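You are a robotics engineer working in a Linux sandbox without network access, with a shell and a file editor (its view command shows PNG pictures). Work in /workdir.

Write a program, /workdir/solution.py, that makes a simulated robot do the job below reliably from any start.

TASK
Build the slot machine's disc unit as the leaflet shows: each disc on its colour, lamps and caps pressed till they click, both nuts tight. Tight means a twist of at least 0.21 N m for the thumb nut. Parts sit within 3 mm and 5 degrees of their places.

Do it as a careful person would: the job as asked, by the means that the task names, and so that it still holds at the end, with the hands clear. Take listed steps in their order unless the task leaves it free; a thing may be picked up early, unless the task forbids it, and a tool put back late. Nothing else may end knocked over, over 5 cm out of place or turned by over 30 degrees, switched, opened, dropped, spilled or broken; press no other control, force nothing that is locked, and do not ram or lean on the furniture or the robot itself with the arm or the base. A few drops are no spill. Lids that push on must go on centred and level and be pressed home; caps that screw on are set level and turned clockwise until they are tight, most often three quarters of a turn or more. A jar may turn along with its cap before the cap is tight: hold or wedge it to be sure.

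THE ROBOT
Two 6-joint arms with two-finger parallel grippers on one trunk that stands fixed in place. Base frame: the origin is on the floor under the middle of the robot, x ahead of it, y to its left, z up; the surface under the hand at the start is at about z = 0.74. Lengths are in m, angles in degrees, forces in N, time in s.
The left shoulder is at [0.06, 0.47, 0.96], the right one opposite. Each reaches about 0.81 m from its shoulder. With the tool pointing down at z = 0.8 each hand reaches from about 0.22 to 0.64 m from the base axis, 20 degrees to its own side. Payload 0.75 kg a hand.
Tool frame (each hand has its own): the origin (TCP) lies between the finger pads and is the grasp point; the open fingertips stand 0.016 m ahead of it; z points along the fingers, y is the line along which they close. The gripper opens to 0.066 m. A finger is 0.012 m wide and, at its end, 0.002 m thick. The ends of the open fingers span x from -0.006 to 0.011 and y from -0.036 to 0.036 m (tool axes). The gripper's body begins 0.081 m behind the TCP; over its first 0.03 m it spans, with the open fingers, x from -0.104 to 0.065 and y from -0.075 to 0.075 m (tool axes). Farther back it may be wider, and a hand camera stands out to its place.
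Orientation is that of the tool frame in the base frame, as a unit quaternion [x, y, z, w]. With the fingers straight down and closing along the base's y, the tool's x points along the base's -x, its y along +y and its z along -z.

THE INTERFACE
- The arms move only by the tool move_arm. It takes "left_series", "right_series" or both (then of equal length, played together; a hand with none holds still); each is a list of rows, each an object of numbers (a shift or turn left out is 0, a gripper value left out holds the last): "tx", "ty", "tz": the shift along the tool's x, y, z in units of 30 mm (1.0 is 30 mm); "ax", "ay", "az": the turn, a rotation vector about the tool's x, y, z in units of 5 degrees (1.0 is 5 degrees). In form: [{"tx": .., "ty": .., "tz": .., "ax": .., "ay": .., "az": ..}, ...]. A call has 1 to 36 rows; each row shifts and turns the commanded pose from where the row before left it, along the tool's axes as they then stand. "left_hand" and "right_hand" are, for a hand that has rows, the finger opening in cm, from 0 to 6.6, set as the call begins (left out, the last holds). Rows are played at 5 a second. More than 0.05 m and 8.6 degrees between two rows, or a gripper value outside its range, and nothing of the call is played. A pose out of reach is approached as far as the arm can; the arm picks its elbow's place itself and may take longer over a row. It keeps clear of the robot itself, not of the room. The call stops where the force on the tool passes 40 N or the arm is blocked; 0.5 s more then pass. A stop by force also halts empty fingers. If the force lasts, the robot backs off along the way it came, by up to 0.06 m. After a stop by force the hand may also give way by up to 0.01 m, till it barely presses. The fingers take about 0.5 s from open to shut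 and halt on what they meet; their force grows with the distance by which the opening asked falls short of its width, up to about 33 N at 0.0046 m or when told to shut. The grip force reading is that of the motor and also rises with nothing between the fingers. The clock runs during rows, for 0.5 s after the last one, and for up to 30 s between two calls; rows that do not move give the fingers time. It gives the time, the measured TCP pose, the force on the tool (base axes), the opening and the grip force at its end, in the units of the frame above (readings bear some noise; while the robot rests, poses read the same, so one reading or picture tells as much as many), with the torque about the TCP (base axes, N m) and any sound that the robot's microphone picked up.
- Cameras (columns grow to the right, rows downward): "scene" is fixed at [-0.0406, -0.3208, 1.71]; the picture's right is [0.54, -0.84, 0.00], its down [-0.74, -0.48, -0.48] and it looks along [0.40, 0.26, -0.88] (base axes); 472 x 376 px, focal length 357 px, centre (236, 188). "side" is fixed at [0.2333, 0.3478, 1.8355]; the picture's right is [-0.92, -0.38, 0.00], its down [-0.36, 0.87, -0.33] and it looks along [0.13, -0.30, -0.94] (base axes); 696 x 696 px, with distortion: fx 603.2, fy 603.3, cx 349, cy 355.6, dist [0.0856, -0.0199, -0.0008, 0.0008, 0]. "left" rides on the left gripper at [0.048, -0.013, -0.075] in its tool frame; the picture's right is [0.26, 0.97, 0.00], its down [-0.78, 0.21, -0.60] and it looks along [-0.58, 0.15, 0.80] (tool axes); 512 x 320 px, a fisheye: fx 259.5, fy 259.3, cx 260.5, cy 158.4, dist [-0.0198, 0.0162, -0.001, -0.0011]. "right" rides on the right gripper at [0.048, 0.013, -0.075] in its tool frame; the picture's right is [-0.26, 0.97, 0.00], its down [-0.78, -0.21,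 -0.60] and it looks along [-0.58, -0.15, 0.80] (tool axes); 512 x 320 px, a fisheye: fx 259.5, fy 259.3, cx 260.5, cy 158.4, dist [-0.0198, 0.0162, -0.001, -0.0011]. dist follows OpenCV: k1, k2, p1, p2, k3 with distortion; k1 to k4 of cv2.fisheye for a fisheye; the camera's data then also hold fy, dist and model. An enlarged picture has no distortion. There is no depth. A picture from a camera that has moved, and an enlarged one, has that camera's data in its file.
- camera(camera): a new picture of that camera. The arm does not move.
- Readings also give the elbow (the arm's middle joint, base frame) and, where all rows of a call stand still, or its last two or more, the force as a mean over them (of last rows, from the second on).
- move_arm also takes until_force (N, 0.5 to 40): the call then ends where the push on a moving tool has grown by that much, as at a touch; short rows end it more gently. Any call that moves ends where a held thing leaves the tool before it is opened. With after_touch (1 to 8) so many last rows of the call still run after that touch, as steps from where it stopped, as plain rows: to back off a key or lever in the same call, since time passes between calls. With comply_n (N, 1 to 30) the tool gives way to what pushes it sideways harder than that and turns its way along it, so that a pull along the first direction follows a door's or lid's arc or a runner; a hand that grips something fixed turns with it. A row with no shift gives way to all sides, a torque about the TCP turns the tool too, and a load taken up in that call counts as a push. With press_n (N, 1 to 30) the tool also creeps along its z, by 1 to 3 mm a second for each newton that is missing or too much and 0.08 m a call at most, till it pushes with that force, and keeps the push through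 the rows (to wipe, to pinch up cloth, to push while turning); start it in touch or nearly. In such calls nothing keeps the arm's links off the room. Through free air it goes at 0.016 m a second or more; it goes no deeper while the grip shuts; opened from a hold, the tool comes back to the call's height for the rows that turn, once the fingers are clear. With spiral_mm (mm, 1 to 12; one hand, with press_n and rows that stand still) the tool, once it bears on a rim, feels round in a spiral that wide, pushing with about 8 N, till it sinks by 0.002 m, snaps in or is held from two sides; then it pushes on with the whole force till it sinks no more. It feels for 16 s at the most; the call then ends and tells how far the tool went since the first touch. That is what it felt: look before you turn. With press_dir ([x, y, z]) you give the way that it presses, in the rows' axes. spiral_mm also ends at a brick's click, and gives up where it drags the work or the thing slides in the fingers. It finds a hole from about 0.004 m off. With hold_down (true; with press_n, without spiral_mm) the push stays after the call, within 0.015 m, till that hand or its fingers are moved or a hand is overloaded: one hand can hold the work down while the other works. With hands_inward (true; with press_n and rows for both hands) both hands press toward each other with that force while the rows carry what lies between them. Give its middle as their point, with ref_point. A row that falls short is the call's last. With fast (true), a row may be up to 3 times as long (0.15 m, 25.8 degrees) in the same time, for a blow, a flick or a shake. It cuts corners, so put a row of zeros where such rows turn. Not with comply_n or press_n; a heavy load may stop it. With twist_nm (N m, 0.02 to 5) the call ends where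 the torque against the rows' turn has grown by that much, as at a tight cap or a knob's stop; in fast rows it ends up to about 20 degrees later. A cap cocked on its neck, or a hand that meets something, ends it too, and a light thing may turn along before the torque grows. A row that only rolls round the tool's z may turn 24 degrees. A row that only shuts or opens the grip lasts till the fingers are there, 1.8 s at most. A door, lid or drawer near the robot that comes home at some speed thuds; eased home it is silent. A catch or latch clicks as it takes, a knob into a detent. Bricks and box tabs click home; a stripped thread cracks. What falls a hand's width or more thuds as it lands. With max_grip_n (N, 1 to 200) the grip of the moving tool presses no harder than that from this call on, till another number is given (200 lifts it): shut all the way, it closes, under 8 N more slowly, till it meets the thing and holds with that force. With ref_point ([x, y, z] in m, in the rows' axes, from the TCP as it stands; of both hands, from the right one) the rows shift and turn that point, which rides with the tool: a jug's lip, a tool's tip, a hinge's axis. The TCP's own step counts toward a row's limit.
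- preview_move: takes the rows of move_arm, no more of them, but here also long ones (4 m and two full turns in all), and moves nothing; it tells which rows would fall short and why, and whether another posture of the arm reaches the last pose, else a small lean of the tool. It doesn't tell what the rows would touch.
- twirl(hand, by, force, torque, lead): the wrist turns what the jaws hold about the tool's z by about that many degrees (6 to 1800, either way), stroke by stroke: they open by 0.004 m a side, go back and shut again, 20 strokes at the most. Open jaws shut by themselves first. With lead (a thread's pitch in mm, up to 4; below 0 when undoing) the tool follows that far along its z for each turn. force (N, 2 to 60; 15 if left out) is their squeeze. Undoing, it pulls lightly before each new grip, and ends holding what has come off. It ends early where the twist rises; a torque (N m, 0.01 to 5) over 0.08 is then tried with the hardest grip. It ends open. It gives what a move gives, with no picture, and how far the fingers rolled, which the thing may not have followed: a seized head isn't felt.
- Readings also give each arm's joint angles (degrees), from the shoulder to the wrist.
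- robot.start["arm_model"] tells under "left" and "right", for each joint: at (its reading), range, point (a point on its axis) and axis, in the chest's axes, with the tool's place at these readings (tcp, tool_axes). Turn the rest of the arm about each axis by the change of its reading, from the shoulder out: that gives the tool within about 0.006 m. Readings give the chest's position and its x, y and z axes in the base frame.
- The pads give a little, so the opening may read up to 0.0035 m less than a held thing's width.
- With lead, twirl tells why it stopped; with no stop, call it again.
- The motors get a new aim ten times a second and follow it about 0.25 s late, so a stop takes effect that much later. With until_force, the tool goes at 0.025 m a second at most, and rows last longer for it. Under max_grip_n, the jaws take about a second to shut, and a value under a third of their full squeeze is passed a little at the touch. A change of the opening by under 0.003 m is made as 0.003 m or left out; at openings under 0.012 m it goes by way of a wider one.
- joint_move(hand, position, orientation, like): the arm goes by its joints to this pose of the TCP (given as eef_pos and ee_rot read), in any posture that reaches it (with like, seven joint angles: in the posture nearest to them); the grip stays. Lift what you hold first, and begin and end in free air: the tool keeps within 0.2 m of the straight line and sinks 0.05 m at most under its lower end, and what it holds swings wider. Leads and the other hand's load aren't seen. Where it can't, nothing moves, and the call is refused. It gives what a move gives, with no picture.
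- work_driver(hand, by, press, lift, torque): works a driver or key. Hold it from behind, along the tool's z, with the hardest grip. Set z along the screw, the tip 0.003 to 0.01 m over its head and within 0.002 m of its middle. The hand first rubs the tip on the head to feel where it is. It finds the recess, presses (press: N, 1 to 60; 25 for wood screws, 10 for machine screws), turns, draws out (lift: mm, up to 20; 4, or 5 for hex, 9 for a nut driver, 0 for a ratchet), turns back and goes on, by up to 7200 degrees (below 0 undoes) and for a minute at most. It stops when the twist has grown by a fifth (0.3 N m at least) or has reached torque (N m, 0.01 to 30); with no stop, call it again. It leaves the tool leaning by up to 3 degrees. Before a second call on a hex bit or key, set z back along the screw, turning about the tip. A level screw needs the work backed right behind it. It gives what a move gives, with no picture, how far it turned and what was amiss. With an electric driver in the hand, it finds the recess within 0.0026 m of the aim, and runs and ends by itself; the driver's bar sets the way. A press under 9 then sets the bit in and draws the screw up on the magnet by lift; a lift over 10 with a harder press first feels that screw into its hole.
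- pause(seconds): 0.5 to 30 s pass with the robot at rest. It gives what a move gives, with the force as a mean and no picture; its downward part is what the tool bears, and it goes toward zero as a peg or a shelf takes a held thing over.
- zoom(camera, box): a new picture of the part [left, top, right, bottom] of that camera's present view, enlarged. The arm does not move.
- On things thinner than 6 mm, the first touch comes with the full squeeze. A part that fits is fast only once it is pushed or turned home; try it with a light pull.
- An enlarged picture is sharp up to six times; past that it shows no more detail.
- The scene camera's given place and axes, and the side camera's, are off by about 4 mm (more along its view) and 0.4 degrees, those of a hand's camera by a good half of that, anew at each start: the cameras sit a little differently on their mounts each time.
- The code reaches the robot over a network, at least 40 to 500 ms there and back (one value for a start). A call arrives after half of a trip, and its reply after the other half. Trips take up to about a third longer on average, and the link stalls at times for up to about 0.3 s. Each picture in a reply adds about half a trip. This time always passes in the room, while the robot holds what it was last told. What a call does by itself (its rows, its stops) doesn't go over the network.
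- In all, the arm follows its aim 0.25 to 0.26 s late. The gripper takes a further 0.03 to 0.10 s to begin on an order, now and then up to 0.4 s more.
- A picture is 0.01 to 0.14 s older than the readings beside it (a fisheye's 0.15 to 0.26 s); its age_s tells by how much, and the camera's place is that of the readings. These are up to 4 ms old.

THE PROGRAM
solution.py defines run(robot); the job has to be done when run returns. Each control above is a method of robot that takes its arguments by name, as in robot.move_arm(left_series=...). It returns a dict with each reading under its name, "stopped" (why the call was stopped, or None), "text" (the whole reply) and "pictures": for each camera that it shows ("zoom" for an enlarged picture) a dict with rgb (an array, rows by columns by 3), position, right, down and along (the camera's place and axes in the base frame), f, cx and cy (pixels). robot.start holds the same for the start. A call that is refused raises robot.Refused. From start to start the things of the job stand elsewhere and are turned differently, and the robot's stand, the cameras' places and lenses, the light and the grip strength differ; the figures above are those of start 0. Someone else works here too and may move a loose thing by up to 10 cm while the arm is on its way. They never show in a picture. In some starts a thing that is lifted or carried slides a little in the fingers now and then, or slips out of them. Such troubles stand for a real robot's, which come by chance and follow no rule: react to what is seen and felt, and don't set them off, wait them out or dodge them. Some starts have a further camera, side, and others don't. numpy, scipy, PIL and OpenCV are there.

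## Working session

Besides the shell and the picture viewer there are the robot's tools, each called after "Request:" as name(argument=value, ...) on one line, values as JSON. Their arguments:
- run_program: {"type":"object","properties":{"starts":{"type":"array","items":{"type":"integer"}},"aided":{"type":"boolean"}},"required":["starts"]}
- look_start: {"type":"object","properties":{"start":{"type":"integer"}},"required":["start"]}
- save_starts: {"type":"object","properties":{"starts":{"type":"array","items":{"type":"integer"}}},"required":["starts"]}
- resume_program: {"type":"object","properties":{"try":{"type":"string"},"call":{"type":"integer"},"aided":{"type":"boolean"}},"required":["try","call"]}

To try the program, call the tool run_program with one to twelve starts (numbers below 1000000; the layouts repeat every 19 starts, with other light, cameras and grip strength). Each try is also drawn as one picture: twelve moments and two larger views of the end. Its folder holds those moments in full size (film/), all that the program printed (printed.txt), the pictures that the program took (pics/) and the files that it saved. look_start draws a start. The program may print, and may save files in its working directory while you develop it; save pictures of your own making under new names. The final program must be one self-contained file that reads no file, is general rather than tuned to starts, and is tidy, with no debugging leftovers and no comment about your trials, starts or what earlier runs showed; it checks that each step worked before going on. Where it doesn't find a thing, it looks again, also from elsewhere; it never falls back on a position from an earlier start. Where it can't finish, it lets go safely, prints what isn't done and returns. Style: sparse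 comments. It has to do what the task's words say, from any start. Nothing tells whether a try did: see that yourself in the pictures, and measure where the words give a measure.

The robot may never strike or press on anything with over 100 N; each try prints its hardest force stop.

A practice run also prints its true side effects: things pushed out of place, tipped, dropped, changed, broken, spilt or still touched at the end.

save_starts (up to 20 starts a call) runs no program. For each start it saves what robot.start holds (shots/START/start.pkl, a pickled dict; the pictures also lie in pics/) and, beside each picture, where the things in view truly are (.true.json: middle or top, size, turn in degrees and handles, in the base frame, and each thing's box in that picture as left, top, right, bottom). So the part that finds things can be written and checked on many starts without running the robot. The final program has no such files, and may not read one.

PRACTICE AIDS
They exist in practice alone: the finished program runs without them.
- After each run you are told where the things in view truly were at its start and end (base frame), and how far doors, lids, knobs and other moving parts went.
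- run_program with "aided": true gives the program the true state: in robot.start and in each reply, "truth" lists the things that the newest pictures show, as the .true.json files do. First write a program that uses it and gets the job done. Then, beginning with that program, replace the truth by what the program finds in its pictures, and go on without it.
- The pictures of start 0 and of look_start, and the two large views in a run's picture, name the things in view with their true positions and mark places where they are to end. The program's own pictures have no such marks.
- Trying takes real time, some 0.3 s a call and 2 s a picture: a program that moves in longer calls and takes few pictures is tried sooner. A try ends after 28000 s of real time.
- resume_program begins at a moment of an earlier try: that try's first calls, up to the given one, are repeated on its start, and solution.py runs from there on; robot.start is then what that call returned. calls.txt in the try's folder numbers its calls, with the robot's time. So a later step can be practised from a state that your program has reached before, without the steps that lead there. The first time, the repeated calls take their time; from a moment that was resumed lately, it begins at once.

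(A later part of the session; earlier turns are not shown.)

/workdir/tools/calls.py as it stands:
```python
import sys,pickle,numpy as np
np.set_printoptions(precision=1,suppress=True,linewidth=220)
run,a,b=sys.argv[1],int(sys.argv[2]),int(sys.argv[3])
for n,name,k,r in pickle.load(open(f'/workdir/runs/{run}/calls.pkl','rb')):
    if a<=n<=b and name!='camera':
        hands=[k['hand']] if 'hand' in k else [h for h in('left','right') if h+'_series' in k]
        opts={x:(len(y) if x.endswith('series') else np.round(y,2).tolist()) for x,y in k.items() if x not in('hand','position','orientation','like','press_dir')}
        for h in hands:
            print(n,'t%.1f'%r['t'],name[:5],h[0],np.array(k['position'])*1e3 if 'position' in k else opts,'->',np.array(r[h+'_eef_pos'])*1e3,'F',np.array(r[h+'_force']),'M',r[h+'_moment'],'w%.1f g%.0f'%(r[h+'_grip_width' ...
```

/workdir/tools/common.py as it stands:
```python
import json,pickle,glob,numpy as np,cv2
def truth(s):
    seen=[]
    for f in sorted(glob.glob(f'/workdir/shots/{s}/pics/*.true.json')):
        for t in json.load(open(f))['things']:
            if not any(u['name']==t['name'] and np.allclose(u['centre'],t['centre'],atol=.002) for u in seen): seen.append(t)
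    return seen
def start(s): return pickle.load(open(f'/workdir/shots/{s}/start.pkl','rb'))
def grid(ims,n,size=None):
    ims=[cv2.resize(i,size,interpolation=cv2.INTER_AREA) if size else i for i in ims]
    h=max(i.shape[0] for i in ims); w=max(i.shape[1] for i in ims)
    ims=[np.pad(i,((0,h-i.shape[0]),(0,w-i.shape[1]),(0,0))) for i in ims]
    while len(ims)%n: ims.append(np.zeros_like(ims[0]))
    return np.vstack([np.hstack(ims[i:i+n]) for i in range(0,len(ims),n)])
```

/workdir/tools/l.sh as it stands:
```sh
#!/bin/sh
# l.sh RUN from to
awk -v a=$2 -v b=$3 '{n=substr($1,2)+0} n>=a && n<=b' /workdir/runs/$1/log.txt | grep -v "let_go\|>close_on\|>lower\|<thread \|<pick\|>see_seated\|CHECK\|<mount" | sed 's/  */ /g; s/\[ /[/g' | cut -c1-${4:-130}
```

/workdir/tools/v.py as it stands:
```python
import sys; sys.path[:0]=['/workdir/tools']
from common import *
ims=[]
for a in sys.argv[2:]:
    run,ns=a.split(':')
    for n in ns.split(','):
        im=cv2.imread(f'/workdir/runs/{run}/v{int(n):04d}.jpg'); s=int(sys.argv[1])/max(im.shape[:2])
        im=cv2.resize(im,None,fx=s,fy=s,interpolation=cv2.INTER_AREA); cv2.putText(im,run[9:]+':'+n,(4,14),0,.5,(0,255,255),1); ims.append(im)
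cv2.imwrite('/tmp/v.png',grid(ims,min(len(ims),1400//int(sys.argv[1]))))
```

Request:
run_program(starts=[210,212,213,215,216,217,218,219,220,223,225,226], aided=true)

```text
start 210: the program ran to its end; ended at 1625 s after 1128 calls; force stops 0; side effects: none; picture: runs/027_start210/film.png
truly, at the start (base frame, m): disc chassis middle [0.459, 0.101, 0.781], turned -85.0 degrees; fruit disc middle [0.387, 0.534, 0.755], turned -45.0 degrees; fruit disc middle [0.452, 0.385, 0.755], turned -171.0 degrees; fruit disc middle [0.669, 0.403, 0.755], turned 39.0 degrees; window bar middle [0.295, 0.173, 0.757], turned -77.0 degrees; spacer middle [0.515, -0.178, 0.758], turned -95.0 degrees; spacer middle [0.506, -0.281, 0.758], turned -95.0 degrees; lamp middle [0.614, -0.186, 0.753], turned -95.0 degrees; hub cap middle [0.564, -0.182, 0.752], turned -95.0 degrees; lamp middle [0.61, -0.237, 0.753], turned -95.0 degrees; hub cap middle [0.56, -0.234, 0.752], turned -95.0 degrees; lamp middle [0.606, -0.289, 0.753], turned -95.0 degrees; hub cap middle [0.556, -0.285, 0.752], turned -95.0 degrees; thumb nut middle [0.465, -0.174, 0.751], turned -95.0 degrees; thumb nut middle [0.456, -0.278, 0.751], turned -95.0 degrees; parts tray middle [0.535, -0.232, 0.746], turned -95.0 degrees
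truly, at the end (base frame, m): disc chassis middle [0.459, 0.101, 0.781], turned -85.0 degrees; fruit disc middle [0.452, 0.211, 0.798], turned -90.0 degrees; fruit disc middle [0.461, 0.101, 0.798], turned 160.0 degrees; fruit disc middle [0.471, -0.008, 0.798], turned -4.0 degrees; window bar middle [0.427, 0.098, 0.804], turned -85.0 degrees; spacer middle [0.443, -0.086, 0.787], turned -96.0 degrees; spacer middle [0.412, 0.283, 0.787], turned -19.0 degrees; lamp middle [0.428, 0.098, 0.783], turned 15.0 degrees; hub cap middle [0.471, -0.008, 0.822], turned -64.0 degrees; lamp middle [0.437, -0.011, 0.783], turned -65.0 degrees; hub cap middle [0.462, 0.101, 0.822], turned -20.0 degrees; lamp middle [0.418, 0.208, 0.783], turned -13.0 degrees; hub cap middle [0.452, 0.211, 0.822], turned -29.0 degrees; thumb nut middle [0.412, 0.283, 0.814], turned -21.0 degrees; thumb nut middle [0.444, -0.086, 0.814], turned -50.0 degrees; wooden rest middle [0.295, 0.173, 0.747], turned -77.0 degrees
#166 Trouble: the lamp at +0 mm along the chassis does not go over its peg
#1128 The disc unit is built.

start 212: the program ran to its end; ended at 1266 s after 926 calls; force stops 0; side effects: none; picture: runs/027_start212/film.png
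truly, at the start (base frame, m): disc chassis middle [0.478, 0.107, 0.781], turned -110.0 degrees; fruit disc middle [0.564, 0.575, 0.755], turned -168.0 degrees; fruit disc middle [0.465, 0.413, 0.755], turned -60.0 degrees; fruit disc middle [0.708, 0.343, 0.755], turned -34.0 degrees; window bar middle [0.303, 0.116, 0.757], turned -101.0 degrees; spacer middle [0.312, -0.181, 0.758], turned -93.0 degrees; spacer middle [0.307, -0.285, 0.758], turned -93.0 degrees; lamp middle [0.412, -0.186, 0.753], turned -93.0 degrees; hub cap middle [0.362, -0.183, 0.752], turned -93.0 degrees; lamp middle [0.409, -0.238, 0.753], turned -93.0 degrees; hub cap middle [0.36, -0.235, 0.752], turned -93.0 degrees; lamp middle [0.407, -0.29, 0.753], turned -93.0 degrees; hub cap middle [0.357, -0.287, 0.752], turned -93.0 degrees; thumb nut middle [0.262, -0.179, 0.751], turned -93.0 degrees; thumb nut middle [0.257, -0.283, 0.751], turned -93.0 degrees; wooden rest middle [0.303, 0.116, 0.747], turned -101.0 degrees
truly, at the end (base frame, m): disc chassis middle [0.477, 0.108, 0.781], turned -110.0 degrees; fruit disc middle [0.517, 0.21, 0.798], turned 150.0 degrees; fruit disc middle [0.48, 0.106, 0.798], turned -93.0 degrees; fruit disc middle [0.442, 0.003, 0.798], turned -103.0 degrees; window bar middle [0.448, 0.119, 0.804], turned -110.0 degrees; spacer middle [0.511, 0.292, 0.787], turned -103.0 degrees; spacer middle [0.385, -0.056, 0.787], turned -61.0 degrees; lamp middle [0.448, 0.118, 0.783], turned -119.0 degrees; hub cap middle [0.517, 0.21, 0.822], turned -40.0 degrees; lamp middle [0.411, 0.015, 0.783], turned -41.0 degrees; hub cap middle [0.443, 0.003, 0.822], turned -20.0 degrees; lamp middle [0.486, 0.222, 0.783], turned -19.0 degrees; hub cap middle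 [0.48, 0.107, 0.822], turned -115.0 degrees; thumb nut middle [0.511, 0.292, 0.814], turned -70.0 degrees; thumb nut middle [0.385, -0.056, 0.814], turned -75.0 degrees; parts tray middle [0.335, -0.234, 0.746], turned -93.0 degrees
#926 The disc unit is built.

start 213: the program ran to its end; ended at 1206 s after 824 calls; force stops 0; side effects: none; picture: runs/027_start213/film.png
truly, at the start (base frame, m): disc chassis middle [0.495, -0.019, 0.781], turned -96.0 degrees; fruit disc middle [0.425, 0.4, 0.755], turned -100.0 degrees; fruit disc middle [0.373, 0.257, 0.755], turned -66.0 degrees; fruit disc middle [0.616, 0.385, 0.755], turned -153.0 degrees; window bar middle [0.3, -0.04, 0.757], turned -101.0 degrees; spacer middle [0.406, -0.341, 0.758], turned -107.0 degrees; spacer middle [0.375, -0.441, 0.758], turned -107.0 degrees; lamp middle [0.501, -0.371, 0.753], turned -107.0 degrees; hub cap middle [0.453, -0.356, 0.752], turned -107.0 degrees; lamp middle [0.486, -0.421, 0.753], turned -107.0 degrees; hub cap middle [0.438, -0.406, 0.752], turned -107.0 degrees; lamp middle [0.47, -0.471, 0.753], turned -107.0 degrees; hub cap middle [0.422, -0.456, 0.752], turned -107.0 degrees; thumb nut middle [0.358, -0.326, 0.751], turned -107.0 degrees; thumb nut middle [0.327, -0.426, 0.751], turned -107.0 degrees; wooden rest middle [0.3, -0.04, 0.747], turned -101.0 degrees
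truly, at the end (base frame, m): disc chassis middle [0.494, -0.019, 0.781], turned -96.0 degrees; fruit disc middle [0.509, 0.09, 0.798], turned -69.0 degrees; fruit disc middle [0.497, -0.02, 0.798], turned -21.0 degrees; fruit disc middle [0.485, -0.128, 0.798], turned 128.0 degrees; window bar middle [0.463, -0.015, 0.804], turned -96.0 degrees; spacer middle [0.484, 0.169, 0.787], turned -37.0 degrees; spacer middle [0.443, -0.199, 0.787], turned -78.0 degrees; lamp middle [0.451, -0.125, 0.783], turned -90.0 degrees; hub cap middle [0.497, -0.019, 0.822], turned -18.0 degrees; lamp middle [0.476, 0.094, 0.783], turned -15.0 degrees; hub cap middle [0.509, 0.09, 0.822], turned -98.0 degrees; lamp middle [0.463, -0.015, 0.783], turned 0.0 degrees; hub cap middle [0.485, -0.129, 0.822], turned -72.0 degrees; thumb nut middle [0.484, 0.168, 0.814], turned 0.0 degrees; thumb nut middle [0.443, -0.199, 0.814], turned -58.0 degrees; parts tray middle [0.414, -0.398, 0.746], turned -107.0 degrees
#107 Trouble: the lamp is not where it was
#824 The disc unit is built.

start 215: the program ran to its end; ended at 1127 s after 852 calls; force stops 0; side effects: none; picture: runs/027_start215/film.png
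truly, at the start (base frame, m): disc chassis middle [0.472, -0.058, 0.781], turned -83.0 degrees; fruit disc middle [0.248, 0.373, 0.755], turned -151.0 degrees; fruit disc middle [0.267, 0.222, 0.755], turned -55.0 degrees; fruit disc middle [0.545, 0.363, 0.755], turned -132.0 degrees; window bar middle [0.311, -0.106, 0.757], turned -77.0 degrees; spacer middle [0.5, -0.361, 0.758], turned -90.0 degrees; spacer middle [0.5, -0.465, 0.758], turned -90.0 degrees; lamp middle [0.6, -0.362, 0.753], turned -90.0 degrees; hub cap middle [0.55, -0.361, 0.752], turned -90.0 degrees; lamp middle [0.6, -0.414, 0.753], turned -90.0 degrees; hub cap middle [0.55, -0.413, 0.752], turned -90.0 degrees; lamp middle [0.6, -0.466, 0.753], turned -90.0 degrees; hub cap middle [0.55, -0.465, 0.752], turned -90.0 degrees; thumb nut middle [0.45, -0.361, 0.751], turned -90.0 degrees; thumb nut middle [0.45, -0.465, 0.751], turned -90.0 degrees; wooden rest middle [0.311, -0.106, 0.747], turned -77.0 degrees
truly, at the end (base frame, m): disc chassis middle [0.468, -0.058, 0.781], turned -83.0 degrees; fruit disc middle [0.458, 0.052, 0.798], turned -66.0 degrees; fruit disc middle [0.471, -0.057, 0.798], turned -11.0 degrees; fruit disc middle [0.485, -0.166, 0.798], turned 149.0 degrees; window bar middle [0.438, -0.061, 0.804], turned -83.0 degrees; spacer middle [0.415, 0.122, 0.787], turned -7.0 degrees; spacer middle [0.461, -0.245, 0.787], turned -61.0 degrees; lamp middle [0.424, 0.048, 0.783], turned -76.0 degrees; hub cap middle [0.471, -0.057, 0.822], turned -41.0 degrees; lamp middle [0.438, -0.061, 0.783], turned -53.0 degrees; hub cap middle [0.458, 0.052, 0.822], turned 2.0 degrees; lamp middle [0.451, -0.171, 0.783], turned -67.0 degrees; hub cap middle [0.485, -0.166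, 0.822], turned -71.0 degrees; thumb nut middle [0.415, 0.122, 0.814], turned -5.0 degrees; thumb nut middle [0.461, -0.245, 0.814], turned -36.0 degrees; parts tray middle [0.525, -0.413, 0.746], turned -90.0 degrees
#852 The disc unit is built.

start 216: the program ran to its end; ended at 1329 s after 1003 calls; force stops 0; side effects: none; picture: runs/027_start216/film.png
truly, at the start (base frame, m): disc chassis middle [0.493, 0.049, 0.781], turned -98.0 degrees; fruit disc middle [0.54, 0.521, 0.755], turned 116.0 degrees; fruit disc middle [0.457, 0.363, 0.755], turned -58.0 degrees; fruit disc middle [0.668, 0.346, 0.755], turned -28.0 degrees; window bar middle [0.287, 0.039, 0.757], turned -101.0 degrees; spacer middle [0.389, -0.282, 0.758], turned -103.0 degrees; spacer middle [0.366, -0.383, 0.758], turned -103.0 degrees; lamp middle [0.486, -0.304, 0.753], turned -103.0 degrees; hub cap middle [0.438, -0.293, 0.752], turned -103.0 degrees; lamp middle [0.475, -0.354, 0.753], turned -103.0 degrees; hub cap middle [0.426, -0.344, 0.752], turned -103.0 degrees; lamp middle [0.464, -0.405, 0.753], turned -103.0 degrees; hub cap middle [0.415, -0.394, 0.752], turned -103.0 degrees; thumb nut middle [0.34, -0.271, 0.751], turned -103.0 degrees; thumb nut middle [0.317, -0.373, 0.751], turned -103.0 degrees; wooden rest middle [0.287, 0.039, 0.747], turned -101.0 degrees
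truly, at the end (base frame, m): disc chassis middle [0.492, 0.049, 0.781], turned -98.0 degrees; fruit disc middle [0.51, 0.158, 0.798], turned 69.0 degrees; fruit disc middle [0.495, 0.049, 0.798], turned -42.0 degrees; fruit disc middle [0.48, -0.061, 0.798], turned -37.0 degrees; window bar middle [0.461, 0.053, 0.804], turned -98.0 degrees; spacer middle [0.486, 0.237, 0.787], turned -31.0 degrees; spacer middle [0.437, -0.13, 0.787], turned -87.0 degrees; lamp middle [0.476, 0.162, 0.783], turned -28.0 degrees; hub cap middle [0.481, -0.061, 0.822], turned -23.0 degrees; lamp middle [0.462, 0.053, 0.783], turned -8.0 degrees; hub cap middle [0.51, 0.158, 0.822], turned -22.0 degrees; lamp middle [0.447, -0.056, 0.783], turned -81.0 degrees; hub cap middle [0.495, 0.049, 0.822], turned -122.0 degrees; thumb nut middle [0.486, 0.236, 0.814], turned 50.0 degrees; thumb nut middle [0.437, -0.13, 0.814], turned -57.0 degrees; parts tray middle [0.402, -0.338, 0.746], turned -103.0 degrees
#195 Trouble: the red disc is not where it was
#1003 The disc unit is built.

start 217: the program ran to its end; ended at 1888 s after 1431 calls; force stops 0; side effects: none; picture: runs/027_start217/film.png
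truly, at the start (base frame, m): disc chassis middle [0.531, 0.072, 0.781], turned 73.0 degrees; fruit disc middle [0.515, 0.448, 0.755], turned -95.0 degrees; fruit disc middle [0.391, 0.338, 0.755], turned -78.0 degrees; fruit disc middle [0.661, 0.381, 0.755], turned 119.0 degrees; window bar middle [0.365, 0.049, 0.757], turned -100.0 degrees; spacer middle [0.372, -0.248, 0.758], turned -109.0 degrees; spacer middle [0.338, -0.347, 0.758], turned -109.0 degrees; lamp middle [0.467, -0.281, 0.753], turned -109.0 degrees; hub cap middle [0.42, -0.265, 0.752], turned -109.0 degrees; lamp middle [0.45, -0.33, 0.753], turned -109.0 degrees; hub cap middle [0.403, -0.314, 0.752], turned -109.0 degrees; lamp middle [0.433, -0.379, 0.753], turned -109.0 degrees; hub cap middle [0.386, -0.363, 0.752], turned -109.0 degrees; thumb nut middle [0.325, -0.232, 0.751], turned -109.0 degrees; thumb nut middle [0.291, -0.33, 0.751], turned -109.0 degrees; wooden rest middle [0.365, 0.049, 0.747], turned -100.0 degrees
truly, at the end (base frame, m): disc chassis middle [0.523, 0.076, 0.781], turned 75.0 degrees; fruit disc middle [0.493, -0.029, 0.798], turned -93.0 degrees; fruit disc middle [0.52, 0.077, 0.798], turned -34.0 degrees; fruit disc middle [0.548, 0.184, 0.798], turned 99.0 degrees; window bar middle [0.553, 0.069, 0.804], turned -105.0 degrees; spacer middle [0.507, -0.11, 0.787], turned -147.0 degrees; spacer middle [0.599, 0.248, 0.787], turned -26.0 degrees; lamp middle [0.525, -0.038, 0.783], turned -89.0 degrees; hub cap middle [0.493, -0.029, 0.822], turned -32.0 degrees; lamp middle [0.581, 0.175, 0.783], turned -31.0 degrees; hub cap middle [0.548, 0.184, 0.822], turned -49.0 degrees; lamp middle [0.553, 0.069, 0.783], turned 15.0 degrees; hub cap middle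 [0.52, 0.077, 0.822], turned -117.0 degrees; thumb nut middle [0.507, -0.11, 0.814], turned -85.0 degrees; thumb nut middle [0.599, 0.248, 0.814], turned -145.0 degrees; parts tray middle [0.379, -0.305, 0.746], turned -109.0 degrees
#1431 The disc unit is built.

start 218: the program ran to its end; ended at 1563 s after 1350 calls; force stops 0; side effects: none; picture: runs/027_start218/film.png
truly, at the start (base frame, m): disc chassis middle [0.474, 0.023, 0.781], turned -98.0 degrees; fruit disc middle [0.3, 0.458, 0.755], turned 107.0 degrees; fruit disc middle [0.374, 0.312, 0.755], turned 93.0 degrees; fruit disc middle [0.615, 0.343, 0.755], turned -134.0 degrees; window bar middle [0.298, 0.037, 0.757], turned -96.0 degrees; spacer middle [0.441, -0.28, 0.758], turned -93.0 degrees; spacer middle [0.435, -0.384, 0.758], turned -93.0 degrees; lamp middle [0.541, -0.286, 0.753], turned -93.0 degrees; hub cap middle [0.491, -0.283, 0.752], turned -93.0 degrees; lamp middle [0.538, -0.338, 0.753], turned -93.0 degrees; hub cap middle [0.488, -0.335, 0.752], turned -93.0 degrees; lamp middle [0.535, -0.39, 0.753], turned -93.0 degrees; hub cap middle [0.485, -0.387, 0.752], turned -93.0 degrees; thumb nut middle [0.391, -0.278, 0.751], turned -93.0 degrees; thumb nut middle [0.385, -0.381, 0.751], turned -93.0 degrees; wooden rest middle [0.298, 0.037, 0.747], turned -96.0 degrees
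truly, at the end (base frame, m): disc chassis middle [0.47, 0.024, 0.781], turned -97.0 degrees; fruit disc middle [0.486, 0.132, 0.798], turned 73.0 degrees; fruit disc middle [0.473, 0.023, 0.798], turned 134.0 degrees; fruit disc middle [0.46, -0.086, 0.798], turned -123.0 degrees; window bar middle [0.438, 0.028, 0.804], turned -97.0 degrees; spacer middle [0.417, -0.156, 0.787], turned -86.0 degrees; spacer middle [0.46, 0.211, 0.787], turned -11.0 degrees; lamp middle [0.439, 0.027, 0.783], turned -105.0 degrees; hub cap middle [0.459, -0.086, 0.822], turned -71.0 degrees; lamp middle [0.426, -0.082, 0.783], turned -77.0 degrees; hub cap middle [0.473, 0.023, 0.822], turned 0.0 degrees; lamp middle [0.452, 0.137, 0.783], turned -3.0 degrees; hub cap middle [0.486, 0.133, 0.822], turned -16.0 degrees; thumb nut middle [0.417, -0.156, 0.815], turned -103.0 degrees; thumb nut middle [0.461, 0.211, 0.814], turned -70.0 degrees; parts tray middle [0.463, -0.334, 0.746], turned -93.0 degrees
#517 Trouble: the spacer is not where it was
#618 Trouble: the nut has slipped
#1350 Not done: the nut at +185 mm along the chassis took only 0.07 N m

start 219: the program ran to its end; ended at 1188 s after 900 calls; force stops 0; side effects: none; picture: runs/027_start219/film.png
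truly, at the start (base frame, m): disc chassis middle [0.413, -0.095, 0.781], turned -96.0 degrees; fruit disc middle [0.338, 0.408, 0.755], turned -156.0 degrees; fruit disc middle [0.354, 0.267, 0.755], turned -92.0 degrees; fruit disc middle [0.611, 0.157, 0.755], turned -110.0 degrees; window bar middle [0.254, -0.072, 0.757], turned -92.0 degrees; spacer middle [0.344, -0.368, 0.758], turned -103.0 degrees; spacer middle [0.32, -0.47, 0.758], turned -103.0 degrees; lamp middle [0.441, -0.391, 0.753], turned -103.0 degrees; hub cap middle [0.393, -0.38, 0.752], turned -103.0 degrees; lamp middle [0.43, -0.442, 0.753], turned -103.0 degrees; hub cap middle [0.381, -0.43, 0.752], turned -103.0 degrees; lamp middle [0.418, -0.492, 0.753], turned -103.0 degrees; hub cap middle [0.369, -0.481, 0.752], turned -103.0 degrees; thumb nut middle [0.295, -0.357, 0.751], turned -103.0 degrees; thumb nut middle [0.272, -0.458, 0.751], turned -103.0 degrees; wooden rest middle [0.254, -0.072, 0.747], turned -92.0 degrees
truly, at the end (base frame, m): disc chassis middle [0.413, -0.095, 0.781], turned -96.0 degrees; fruit disc middle [0.428, 0.014, 0.798], turned 91.0 degrees; fruit disc middle [0.416, -0.095, 0.798], turned -169.0 degrees; fruit disc middle [0.404, -0.204, 0.798], turned -175.0 degrees; window bar middle [0.381, -0.091, 0.804], turned -96.0 degrees; spacer middle [0.402, 0.093, 0.787], turned -8.0 degrees; spacer middle [0.361, -0.275, 0.787], turned -80.0 degrees; lamp middle [0.393, 0.018, 0.783], turned -13.0 degrees; hub cap middle [0.427, 0.014, 0.822], turned -7.0 degrees; lamp middle [0.37, -0.201, 0.783], turned -86.0 degrees; hub cap middle [0.415, -0.095, 0.822], turned -62.0 degrees; lamp middle [0.382, -0.091, 0.783], turned -82.0 degrees; hub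 cap middle [0.404, -0.204, 0.822], turned -64.0 degrees; thumb nut middle [0.401, 0.092, 0.814], turned -32.0 degrees; thumb nut middle [0.362, -0.275, 0.814], turned -49.0 degrees; parts tray middle [0.357, -0.425, 0.746], turned -103.0 degrees
#211 Trouble: the green disc has slipped
#900 The disc unit is built.

start 220: the program ran to its end; ended at 1320 s after 964 calls; force stops 0; side effects: none; picture: runs/027_start220/film.png
truly, at the start (base frame, m): disc chassis middle [0.498, 0.004, 0.781], turned -95.0 degrees; fruit disc middle [0.316, 0.47, 0.755], turned -97.0 degrees; fruit disc middle [0.285, 0.235, 0.755], turned -59.0 degrees; fruit disc middle [0.539, 0.34, 0.755], turned -20.0 degrees; window bar middle [0.284, -0.049, 0.757], turned -80.0 degrees; spacer middle [0.537, -0.298, 0.758], turned -101.0 degrees; spacer middle [0.517, -0.401, 0.758], turned -101.0 degrees; lamp middle [0.635, -0.317, 0.753], turned -101.0 degrees; hub cap middle [0.586, -0.308, 0.752], turned -101.0 degrees; lamp middle [0.625, -0.368, 0.753], turned -101.0 degrees; hub cap middle [0.576, -0.359, 0.752], turned -101.0 degrees; lamp middle [0.615, -0.419, 0.753], turned -101.0 degrees; hub cap middle [0.566, -0.41, 0.752], turned -101.0 degrees; thumb nut middle [0.487, -0.289, 0.751], turned -101.0 degrees; thumb nut middle [0.468, -0.391, 0.751], turned -101.0 degrees; wooden rest middle [0.284, -0.049, 0.747], turned -80.0 degrees
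truly, at the end (base frame, m): disc chassis middle [0.498, 0.004, 0.781], turned -95.0 degrees; fruit disc middle [0.511, 0.113, 0.798], turned -60.0 degrees; fruit disc middle [0.501, 0.004, 0.798], turned 0.0 degrees; fruit disc middle [0.491, -0.106, 0.798], turned -95.0 degrees; window bar middle [0.467, 0.007, 0.804], turned -95.0 degrees; spacer middle [0.451, -0.178, 0.787], turned -74.0 degrees; spacer middle [0.483, 0.192, 0.787], turned -11.0 degrees; lamp middle [0.467, 0.007, 0.783], turned -65.0 degrees; hub cap middle [0.501, 0.004, 0.822], turned -23.0 degrees; lamp middle [0.458, -0.103, 0.783], turned -70.0 degrees; hub cap middle [0.491, -0.106, 0.822], turned -73.0 degrees; lamp middle [0.477, 0.116, 0.783], turned -16.0 degrees; hub cap middle [0.511, 0.113, 0.822], turned -16.0 degrees; thumb nut middle [0.483, 0.191, 0.814], turned -17.0 degrees; thumb nut middle [0.451, -0.177, 0.814], turned -48.0 degrees; parts tray middle [0.553, -0.354, 0.746], turned -101.0 degrees
#172 Trouble: the lamp at +0 mm along the chassis does not go over its peg
#964 The disc unit is built.

start 223: the program ran to its end; ended at 1552 s after 929 calls; force stops 0; side effects: none; picture: runs/027_start223/film.png
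truly, at the start (base frame, m): disc chassis middle [0.361, 0.062, 0.781], turned -84.0 degrees; fruit disc middle [0.426, 0.504, 0.755], turned 99.0 degrees; fruit disc middle [0.25, 0.411, 0.755], turned 24.0 degrees; fruit disc middle [0.514, 0.38, 0.755], turned 6.0 degrees; window bar middle [0.22, 0.116, 0.757], turned -90.0 degrees; spacer middle [0.36, -0.283, 0.758], turned -50.0 degrees; spacer middle [0.427, -0.363, 0.758], turned -50.0 degrees; lamp middle [0.437, -0.219, 0.753], turned -50.0 degrees; hub cap middle [0.399, -0.251, 0.752], turned -50.0 degrees; lamp middle [0.471, -0.259, 0.753], turned -50.0 degrees; hub cap middle [0.432, -0.291, 0.752], turned -50.0 degrees; lamp middle [0.504, -0.299, 0.753], turned -50.0 degrees; hub cap middle [0.465, -0.331, 0.752], turned -50.0 degrees; thumb nut middle [0.322, -0.315, 0.751], turned -50.0 degrees; thumb nut middle [0.389, -0.395, 0.751], turned -50.0 degrees; parts tray middle [0.413, -0.307, 0.746], turned -50.0 degrees
truly, at the end (base frame, m): disc chassis middle [0.359, 0.062, 0.781], turned -84.0 degrees; fruit disc middle [0.351, 0.172, 0.798], turned 48.0 degrees; fruit disc middle [0.363, 0.062, 0.798], turned -57.0 degrees; fruit disc middle [0.374, -0.048, 0.798], turned 5.0 degrees; window bar middle [0.328, 0.059, 0.804], turned -84.0 degrees; spacer middle [0.347, -0.125, 0.787], turned -45.0 degrees; spacer middle [0.31, 0.243, 0.787], turned 6.0 degrees; lamp middle [0.339, -0.051, 0.783], turned -42.0 degrees; hub cap middle [0.373, -0.048, 0.822], turned -29.0 degrees; lamp middle [0.328, 0.058, 0.783], turned 14.0 degrees; hub cap middle [0.351, 0.171, 0.822], turned 35.0 degrees; lamp middle [0.317, 0.168, 0.783], turned 41.0 degrees; hub cap middle [0.362, 0.062, 0.822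], turned 36.0 degrees; thumb nut middle [0.347, -0.126, 0.814], turned -11.0 degrees; thumb nut middle [0.31, 0.243, 0.814], turned -53.0 degrees; parts tray middle [0.413, -0.307, 0.746], turned -50.0 degrees
#929 The disc unit is built.

start 225: the program ran to its end; ended at 1191 s after 839 calls; force stops 0; side effects: none; picture: runs/027_start225/film.png
truly, at the start (base frame, m): disc chassis middle [0.465, 0.082, 0.781], turned -90.0 degrees; fruit disc middle [0.346, 0.513, 0.755], turned -114.0 degrees; fruit disc middle [0.383, 0.371, 0.755], turned -37.0 degrees; fruit disc middle [0.602, 0.443, 0.755], turned 76.0 degrees; window bar middle [0.315, 0.078, 0.757], turned -92.0 degrees; spacer middle [0.41, -0.214, 0.758], turned -109.0 degrees; spacer middle [0.377, -0.313, 0.758], turned -109.0 degrees; lamp middle [0.505, -0.246, 0.753], turned -109.0 degrees; hub cap middle [0.458, -0.23, 0.752], turned -109.0 degrees; lamp middle [0.488, -0.295, 0.753], turned -109.0 degrees; hub cap middle [0.441, -0.28, 0.752], turned -109.0 degrees; lamp middle [0.472, -0.345, 0.753], turned -109.0 degrees; hub cap middle [0.424, -0.329, 0.752], turned -109.0 degrees; thumb nut middle [0.363, -0.198, 0.751], turned -109.0 degrees; thumb nut middle [0.33, -0.297, 0.751], turned -109.0 degrees; wooden rest middle [0.315, 0.078, 0.747], turned -92.0 degrees
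truly, at the end (base frame, m): disc chassis middle [0.464, 0.083, 0.781], turned -89.0 degrees; fruit disc middle [0.466, 0.193, 0.798], turned -156.0 degrees; fruit disc middle [0.467, 0.082, 0.798], turned -65.0 degrees; fruit disc middle [0.469, -0.027, 0.798], turned 74.0 degrees; window bar middle [0.433, 0.083, 0.804], turned -89.0 degrees; spacer middle [0.431, 0.268, 0.787], turned -51.0 degrees; spacer middle [0.436, -0.103, 0.787], turned -106.0 degrees; lamp middle [0.432, 0.192, 0.783], turned -34.0 degrees; hub cap middle [0.467, 0.083, 0.822], turned -132.0 degrees; lamp middle [0.433, 0.082, 0.783], turned -119.0 degrees; hub cap middle [0.466, 0.193, 0.822], turned -46.0 degrees; lamp middle [0.434, -0.028, 0.783], turned -91.0 degrees; hub cap middle [0.468, -0.027, 0.822], turned -31.0 degrees; thumb nut middle [0.431, 0.267, 0.814], turned -112.0 degrees; thumb nut middle [0.435, -0.103, 0.814], turned -72.0 degrees; parts tray middle [0.417, -0.272, 0.746], turned -108.0 degrees
#317 Trouble: the cap is not where it was
#839 The disc unit is built.

start 226: the program ran to its end; ended at 1062 s after 785 calls; force stops 0; side effects: none; picture: runs/027_start226/film.png
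truly, at the start (base frame, m): disc chassis middle [0.424, 0.022, 0.781], turned -100.0 degrees; fruit disc middle [0.37, 0.465, 0.755], turned 151.0 degrees; fruit disc middle [0.34, 0.318, 0.755], turned 108.0 degrees; fruit disc middle [0.529, 0.387, 0.755], turned 113.0 degrees; window bar middle [0.243, 0.04, 0.757], turned -90.0 degrees; spacer middle [0.349, -0.272, 0.758], turned -102.0 degrees; spacer middle [0.327, -0.374, 0.758], turned -102.0 degrees; lamp middle [0.447, -0.293, 0.753], turned -102.0 degrees; hub cap middle [0.398, -0.283, 0.752], turned -102.0 degrees; lamp middle [0.436, -0.344, 0.753], turned -102.0 degrees; hub cap middle [0.387, -0.333, 0.752], turned -102.0 degrees; lamp middle [0.425, -0.395, 0.753], turned -102.0 degrees; hub cap middle [0.376, -0.384, 0.752], turned -102.0 degrees; thumb nut middle [0.3, -0.262, 0.751], turned -102.0 degrees; thumb nut middle [0.278, -0.363, 0.751], turned -102.0 degrees; wooden rest middle [0.243, 0.04, 0.747], turned -90.0 degrees
truly, at the end (base frame, m): disc chassis middle [0.422, 0.022, 0.781], turned -99.0 degrees; fruit disc middle [0.443, 0.13, 0.798], turned 112.0 degrees; fruit disc middle [0.425, 0.021, 0.798], turned 150.0 degrees; fruit disc middle [0.407, -0.087, 0.798], turned 106.0 degrees; window bar middle [0.391, 0.028, 0.804], turned -100.0 degrees; spacer middle [0.422, 0.209, 0.787], turned -36.0 degrees; spacer middle [0.361, -0.155, 0.787], turned -75.0 degrees; lamp middle [0.392, 0.027, 0.783], turned -129.0 degrees; hub cap middle [0.425, 0.021, 0.822], turned -138.0 degrees; lamp middle [0.374, -0.082, 0.783], turned -84.0 degrees; hub cap middle [0.443, 0.13, 0.822], turned -97.0 degrees; lamp middle [0.409, 0.136, 0.783], turned -98.0 degrees; hub cap middle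 [0.407, -0.087, 0.822], turned -69.0 degrees; thumb nut middle [0.422, 0.21, 0.814], turned -27.0 degrees; thumb nut middle [0.361, -0.156, 0.814], turned -62.0 degrees; parts tray middle [0.363, -0.328, 0.746], turned -102.0 degrees
#785 The disc unit is built.
```

```bash
cd /workdir; sh tools/l.sh 027_start218 605 625 140 | head -24; echo ...; sh tools/l.sh 027_start218 625 1350 120 | grep "mount\|<wind\|<see_seated\|tighten\|>regrip\|Trouble" | head -70
```

```text
#605 t671 fit bar 0.91 n228 s1.3 [-0.5 0.1 0.2 0. 0.1 -0.1] err [-3.4 0.5 0.2] z 0.804 tilt 0.1/0
#605 t671 fit chassis 0.90 n182 s2.0 [0.2 -0.2 0.6 0.1 0. -0. ] err [-2.6 1.2 0.5] z 0.781 tilt 0.1/0
#605 t671 fit blue disc 0.77 n139 s1.0 [-0.3 0.2 -0.5 0. -0. -0. ] err [-3. 2. -0.8] z 0.798 tilt 0.1/0
#605 t671 fit green disc 0.67 n88 s1.0 [-0.4 0.4 -0.1 0.1 0.1 -0. ] err [-2.4 1.3 -0.5] z 0.798 tilt 0.2/0
#605 t671 fit bar 0.91 n229 s0.9 [-0.3 -0.1 0.1 0. 0. -0. ] err [-3.4 0.5 0.2] z 0.804 tilt 0.2/0
#605 t671 >mount the nut at -185 
#605 t671 >pick right nut 0.175
#608 t684 fit nut 0.97 n134 s1.0 [-5.7 -2.7 0.3 0. 0. -0. ] err [-4.5 1.5 0.1] z 0.751 tilt 0.0/0
#611 t687 approach 1 True [0.4 0.5 0.6]
#613 t688 fit nut 0.96 n132 s3.0 [0.6 0.4 1.2 0. 0. 0. ] err [-3.7 2. 1.3] z 0.751 tilt 0.0/0
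#615 t692 <close_on r w26.9 g31 F[1.7 1.4 0.4] Mz-0.02 h-27.7
#616 t693 >set_down right [344.9 30.3 740. ]
#617 t696 ODD move_arm {'stopped': 'stopped in row 8 (right hand): the held thing left the tool; the commanded pose is now the measured one'
#618 t697 PRINT Trouble: the nut has slipped
#621 t703 >mount the nut at -185 
...
#690 t795 <wind True 
#691 t795 <see_seated 7.08 
#691 t795 >regrip left nut 2.62 0 [0.5 0. 11.5] 20
#702 t822 <wind True 
#703 t822 <see_seated 6.38 
#703 t822 >regrip left nut 2.62 0 [0.5 0. 11.5] 20
#714 t849 <wind True 
#715 t849 <see_seated 5.31 
#715 t849 >regrip left nut 2.62 0 [0.5 0. 11.5] 20
#726 t876 <wind True 
#727 t876 <see_seated 4.34 
#727 t876 >regrip left nut 2.62 0 [0.5 0. 11.5] 20
#738 t904 <wind True 
#739 t904 <see_seated 3.05 
#739 t904 >regrip left nut 2.62 0 [0.5 0. 11.5] 20
#750 t932 <wind True 
#751 t932 <see_seated 2.06 
#751 t932 >regrip left nut 2.62 0 [0.5 0. 11.5] 20
#762 t959 <wind True 
#763 t959 <see_seated 1 
#763 t959 >regrip left nut 2.51 0 [0.5 0. 11.5] 20
#775 t989 <wind False 
#776 t989 <see_seated 0.649 
#776 t989 >tighten left the nut at -185 0 1.05
#776 t989 >regrip left nut 1.05 0 [3.5 0. 11.5] 200
#788 t1004 <see_seated 0.345 
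#789 t1005 <tighten 
#789 t1005 >mount the nut at +185 
#815 t1041 <wind True 
#816 t1041 <see_seated 3 
#816 t1041 >regrip right nut 2.62 0 [0.5 0. 11.5] 20
#830 t1071 <wind True 
#831 t1071 <see_seated 1.98 
#831 t1071 >regrip right nut 2.62 0 [0.5 0. 11.5] 20
#842 t1096 <wind True 
#843 t1096 <see_seated 0.748 
#843 t1096 >regrip right nut 1.88 0 [0.5 0. 11.5] 20
#854 t1118 <wind True 
#855 t1118 <see_seated 0.0701 
#855 t1118 >tighten right the nut at +185 0 1.05
#855 t1118 >regrip right nut 1.05 0 [3.5 0. 11.5] 200
#907 t1165 <see_seated -0.716 
#907 t1165 >regrip right nut 1.05 0 [3.5 0. 11.5] 200
#956 t1209 <see_seated -0.867 
#956 t1209 >regrip right nut 1.05 0 [3.5 0. 11.5] 200
#1005 t1253 <see_seated -1.2 
#1005 t1253 >regrip right nut 1.05 0 [3.5 0. 11.5] 200
#1054 t1296 <see_seated -1.67 
#1054 t1296 >regrip right nut 1.05 0 [3.5 0. 11.5] 200
#1103 t1340 <see_seated -2.23 
#1103 t1340 >regrip right nut 1.05 0 [3.5 0. 11.5] 200
#1152 t1384 <see_seated -2.55 
#1152 t1384 >regrip right nut 1.05 0 [3.5 0. 11.5] 200
#1201 t1427 <see_seated -1.57 
#1201 t1427 >regrip right nut 1.05 0 [3.5 0. 11.5] 200
#1250 t1471 <see_seated -1.54 
#1250 t1471 >regrip right nut 1.05 0 [3.5 0. 11.5] 200
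#1299 t1514 <see_seated -1.72 
#1299 t1514 >regrip right nut 1.05 0 [3.5 0. 11.5] 200
#1348 t1558 <see_seated -2.15 
#1349 t1560 <tighten 
```

```bash
cd /workdir && sh tools/l.sh 027_start218 789 910 125 | grep -v "disc\|regrip\|approach\|>wind" | head -60; python3 tools/v.py 340 027_start218:816,855,907,1152
```

```text
#789 t1005 <tighten 
#789 t1005 >mount the nut at +185 
#789 t1005 >pick right nut 0
#792 t1013 fit nut 0.77 n106 s1.3 [0.7 -0.8 -1.6 -0. -0. -0. ] err [-2.5 0.9 -4.2] z 0.747 tilt 0.0/180
#800 t1019 fit nut 0.70 n96 s1.2 [0.1 0.4 0.4 -0. 0. 0. ] err [-2.4 1.3 -3.7] z 0.747 tilt 0.0/180
#802 t1024 <close_on r w26.6 g31 F[-2.4 -1. -0.2] Mz-0.05 h-36.4
#803 t1025 >thread right the nut at +185 
#805 t1028 fit nut 0.70 n64 s0.6 [0.4 -0.4 0.1 0.1 0.5 -0. ] err [-2.9 1.7 -4. ] z 0.850 tilt 0.3/180
#805 t1028 fit chassis 0.93 n100 s1.4 [0.8 -0.5 0.6 0. -0. -0. ] err [-3.1 1.2 0.5] z 0.781 tilt 0.1/0
#805 t1028 fit bar 0.91 n166 s1.0 [-0.8 0.1 0.2 -0. 0. 0. ] err [-3.2 1. 0.2] z 0.804 tilt 0.2/0
#809 t1030 fit nut 0.70 n89 s0.4 [-0.1 -0.2 0.2 -0.4 -0.3 -0. ] err [-2.6 1.6 -4.4] z 0.832 tilt 0.6/180
#809 t1030 fit chassis 0.65 n60 s0.6 [-0.1 -0. -0. -0. 0. -0.1] err [-2.9 2. -0.1] z 0.781 tilt 0.1/0
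#809 t1030 fit bar 0.50 n70 s2.1 [0.6 0.3 -0.8 -0. -0. 0.1] err [-3.3 2.3 -0.8] z 0.804 tilt 0.2/0
#811 t1032 <lower r w26.6 g31 F[-1. -1.4 4.6] Mz0.09 h42.1
#815 t1041 <wind True 
#816 t1041 fit chassis 1.00 n31 s0.1 [0. -0. -0. -0. -0. 0.] err [-2. 1.8 -0. ] z 0.781 tilt 0.1/0
#816 t1041 fit bar 0.77 n37 s1.9 [0.2 0.2 0.7 0.1 -0. 0. ] err [-4. 2. 0.6] z 0.804 tilt 0.2/0
#816 t1041 fit nut 0.76 n95 s0.7 [-0. -0.4 -0.2 0.1 0.1 -0. ] err [-3.3 1.7 -4.4] z 0.822 tilt 0.1/180
#816 t1041 <see_seated 3 
#826 t1055 <close_on r w26.8 g18 F[-1.3 -1.2 -0.9] Mz-0.00 h38.1
#830 t1071 <wind True 
#831 t1071 fit chassis 1.00 n31 s0.4 [0.3 -0. -0. -0. -0. 0. ] err [-2.8 1.5 -0. ] z 0.781 tilt 0.1/0
#831 t1071 fit bar 0.81 n38 s0.5 [-0.1 0.2 0. 0. 0. 0. ] err [-4.1 1.4 0. ] z 0.804 tilt 0.2/0
#831 t1071 fit nut 0.76 n97 s0.7 [-0.1 -0.3 -0.3 0. 0.3 -0. ] err [-3.3 1.5 -4.4] z 0.821 tilt 0.2/180
#831 t1071 <see_seated 1.98 
#838 t1083 <close_on r w26.5 g19 F[0.7 1.8 -0.2] Mz0.01 h37.1
#842 t1096 <wind True 
#843 t1096 fit chassis 1.00 n31 s0.3 [-0.2 -0. 0. -0. 0. 0. ] err [-2.8 1.8 -0. ] z 0.781 tilt 0.1/0
#843 t1096 fit bar 0.90 n43 s0.7 [0.1 -0.2 0.2 0. -0. 0. ] err [-3.8 1.8 0.2] z 0.804 tilt 0.2/0
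#843 t1096 fit nut 0.77 n98 s0.7 [-0. -0.3 -0.4 -0.1 0.2 -0. ] err [-3.3 1.6 -4.7] z 0.820 tilt 0.2/180
#843 t1096 <see_seated 0.748 
#850 t1107 <close_on r w27.2 g19 F[-1.2 0.1 0. ] Mz0.01 h35.8
#854 t1118 <wind True 
#855 t1118 fit chassis 1.00 n26 s0.3 [0.1 -0.1 -0. -0. -0. -0. ] err [-2.9 1.7 -0. ] z 0.781 tilt 0.1/0
#855 t1118 fit bar 1.00 n28 s1.4 [0.2 -0.1 0.5 -0. -0. -0. ] err [-3.7 1.8 0.5] z 0.804 tilt 0.2/0
#855 t1118 fit nut 0.74 n94 s0.7 [-0.1 -0.1 -0.6 -0.1 0.3 -0. ] err [-3.2 1.6 -4.3] z 0.819 tilt 0.2/180
#855 t1118 <see_seated 0.0701 
#855 t1118 >tighten right the nut at +185 0 1.05
#865 t1131 <close_on r w26.4 g30 F[0.9 2.7 0.1] Mz-0.06 h35.2
#907 t1165 fit chassis 1.00 n67 s1.9 [0.8 0.5 0.1 0. -0. -0.2] err [-2.3 0.8 0.1] z 0.781 tilt 0.1/0
#907 t1165 fit bar 0.96 n47 s1.7 [0.1 0.2 0.1 0. 0. 0.1] err [-3.7 1.1 0.1] z 0.804 tilt 0.2/0
#907 t1165 fit nut 0.63 n82 s0.8 [0.2 0.1 -0.8 -0.3 -0.2 -0. ] err [-3.2 0.8 -5.1] z 0.819 tilt 0.4/180
#907 t1165 <see_seated -0.716 
```

View /tmp/v.png

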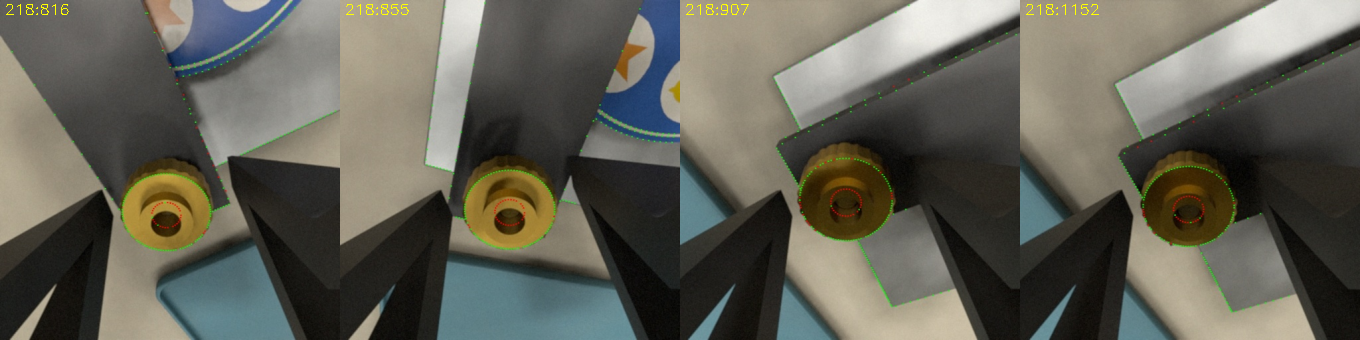

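```bash
cd /workdir && grep "ODD" runs/027_start218/log.txt runs/027_start219/log.txt | grep -v "heard': '[a-z ]*\(snap\|click\)" | cut -c1-330 | head; python3 tools/calls.py 027_start218 616 618 | cut -c1-150;  python3 tools/calls.py 027_start219 208 211 | cut -c1-150; sh tools/l.sh 027_start218 621 640 125 | head -14; sh tools/l.sh 027_start219 205 230 125 | head -14; ls runs/027_start218/v06[23]*
```

```text
runs/027_start218/log.txt:#617 t696    ODD move_arm {'stopped': 'stopped in row 8 (right hand): the held thing left the tool; the commanded pose is now the measured one', 'stopped in row 8 (right hand)': 'the held thing left the tool; the commanded pose is now the measured one'}
runs/027_start218/log.txt:#772 t986    ODD move_arm {'stopped': 'stopped in row 18 (left hand): the held thing left the tool; the commanded pose is now the measured one', 'stopped in row 18 (left hand)': 'the held thing left the tool; the commanded pose is now the measured one'}
runs/027_start219/log.txt:#210 t238    ODD move_arm {'stopped': 'stopped in row 9 (left hand): the held thing left the tool; the commanded pose is now the measured one', 'stopped in row 9 (left hand)': 'the held thing left the tool; the commanded pose is now the measured one'}
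runs/027_start219/log.txt:#691 t872    ODD move_arm {'stopped': 'stopped in row 17 (left hand): the torque grew by the amount asked; the commanded pose is now the measured one', 'stopped in row 17 (left hand)': 'the torque grew by the amount asked; the commanded pose is now the measured one'}
runs/027_start219/log.txt:#880 t1163    ODD move_arm {'stopped': 'stopped in row 15 (right hand): the torque grew by the amount asked; the commanded pose is now the measured one', 'stopped in row 15 (right hand)': 'the torque grew by the amount asked; the commanded pose is now the measured one'}
616 t693.4 move_ r {'right_series': 4} -> [ 392.  -275.5  788.1] F [ 0.  -0.6 -5.7] M [0.07, -0.06, -0.01] w26.9 g32  
617 t696.1 move_ r {'right_series': 26} -> [ 408.4 -196.   857.4] F [4.6 3.3 0.2] M [-0.03, 0.09, 0.02] w0.0 g24  stopped in row 8 (right hand): the h
618 t696.8 joint r [ 412.7 -193.6  868.1] -> [ 408.3 -196.1  857.4] F [ 0.5  1.1 -1.4] M [0.04, -0.01, -0.01] w0.0 g24  
208 t233.6 move_ l {'left_series': 3, 'max_grip_n': 200, 'left_hand': 0} -> [348.5 256.7 775.3] F [0.5 1.  0.1] M [-0.04, 0.12, -0.11] w22.3 g31  
209 t235.0 move_ l {'left_series': 4} -> [350.  254.7 802.9] F [ 2.5 -1.7 -5.7] M [-0.12, 0.01, -0.07] w22.3 g31  
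210 t237.8 move_ l {'left_series': 24} -> [391.6 163.1 874.1] F [0.  1.2 0. ] M [-0.01, 0.04, -0.01] w0.0 g26  stopped in row 9 (left hand): the held 
211 t238.6 joint l [393.9 158.9 885.7] -> [390.5 163.4 873.3] F [-0.2  0.  -2.1] M [-0.07, -0.05, 0.01] w0.0 g26  
#621 t703 >mount the nut at -185 
#628 t710 fit nut 0.42 n24 s0.5 [4.5 4.5 1.5 0. -0. 0. ] err [414. 220. 5.8] z 0.747 tilt 0.0/180
#632 t718 fit nut 0.78 n86 s2.6 [1.8 -2.9 -8.8 0. 0. -0. ] err [-2.7 1.1 -4.5] z 0.747 tilt 0.0/180
#632 t718 >pick right nut 0.175
#634 t727 fit nut 1.00 n138 s1.9 [-0.9 0.1 -0.9 -0. 0. 0. ] err [-5.2 0.8 -0.4] z 0.751 tilt 0.1/0
#637 t729 approach 1 True [0.5 0.8 0.2]
#639 t730 fit nut 0.96 n133 s5.1 [1.4 0.7 1.7 -0. -0. -0. ] err [-3.5 1.4 1.5] z 0.751 tilt 0.0/0
#206 t229 fit green disc 0.88 n389 s1.3 [-0.1 0.3 0.3 0. 0. 0. ] err [-1.7 1.2 -0. ] z 0.755 tilt 0.1/0
#208 t234 <close_on l w22.3 g31 F[0.5 1. 0.1] Mz-0.08 h-31.9
#209 t235 >thread left the disc at +0 
#210 t238 ODD move_arm {'stopped': 'stopped in row 9 (left hand): the held thing left the tool; the commanded pose is now the
#211 t239 PRINT Trouble: the green disc has slipped
#214 t245 >mount the disc at +0 
#221 t252 fit green disc 0.93 n585 s1.0 [1.3 0.2 -0.7 -0.1 -0. -0. ] err [0.3 0.2 -0.7] z 0.755 tilt 0.1/0
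#221 t252 >pick left green disc 0.611
#223 t257 fit green disc 0.91 n435 s1.3 [-0.1 0.5 -0.4 0.1 0.1 -0. ] err [-0.1 0.7 -0.5] z 0.755 tilt 0.1/0
#229 t263 approach 2 True [-0.8 0.9 -0.5]
runs/027_start218/v0623.jpg
runs/027_start218/v0625.jpg
runs/027_start218/v0627.jpg
runs/027_start218/v0628.jpg
runs/027_start218/v0631.jpg
runs/027_start218/v0632.jpg
runs/027_start218/v0634.jpg
runs/027_start218/v0639.jpg
```

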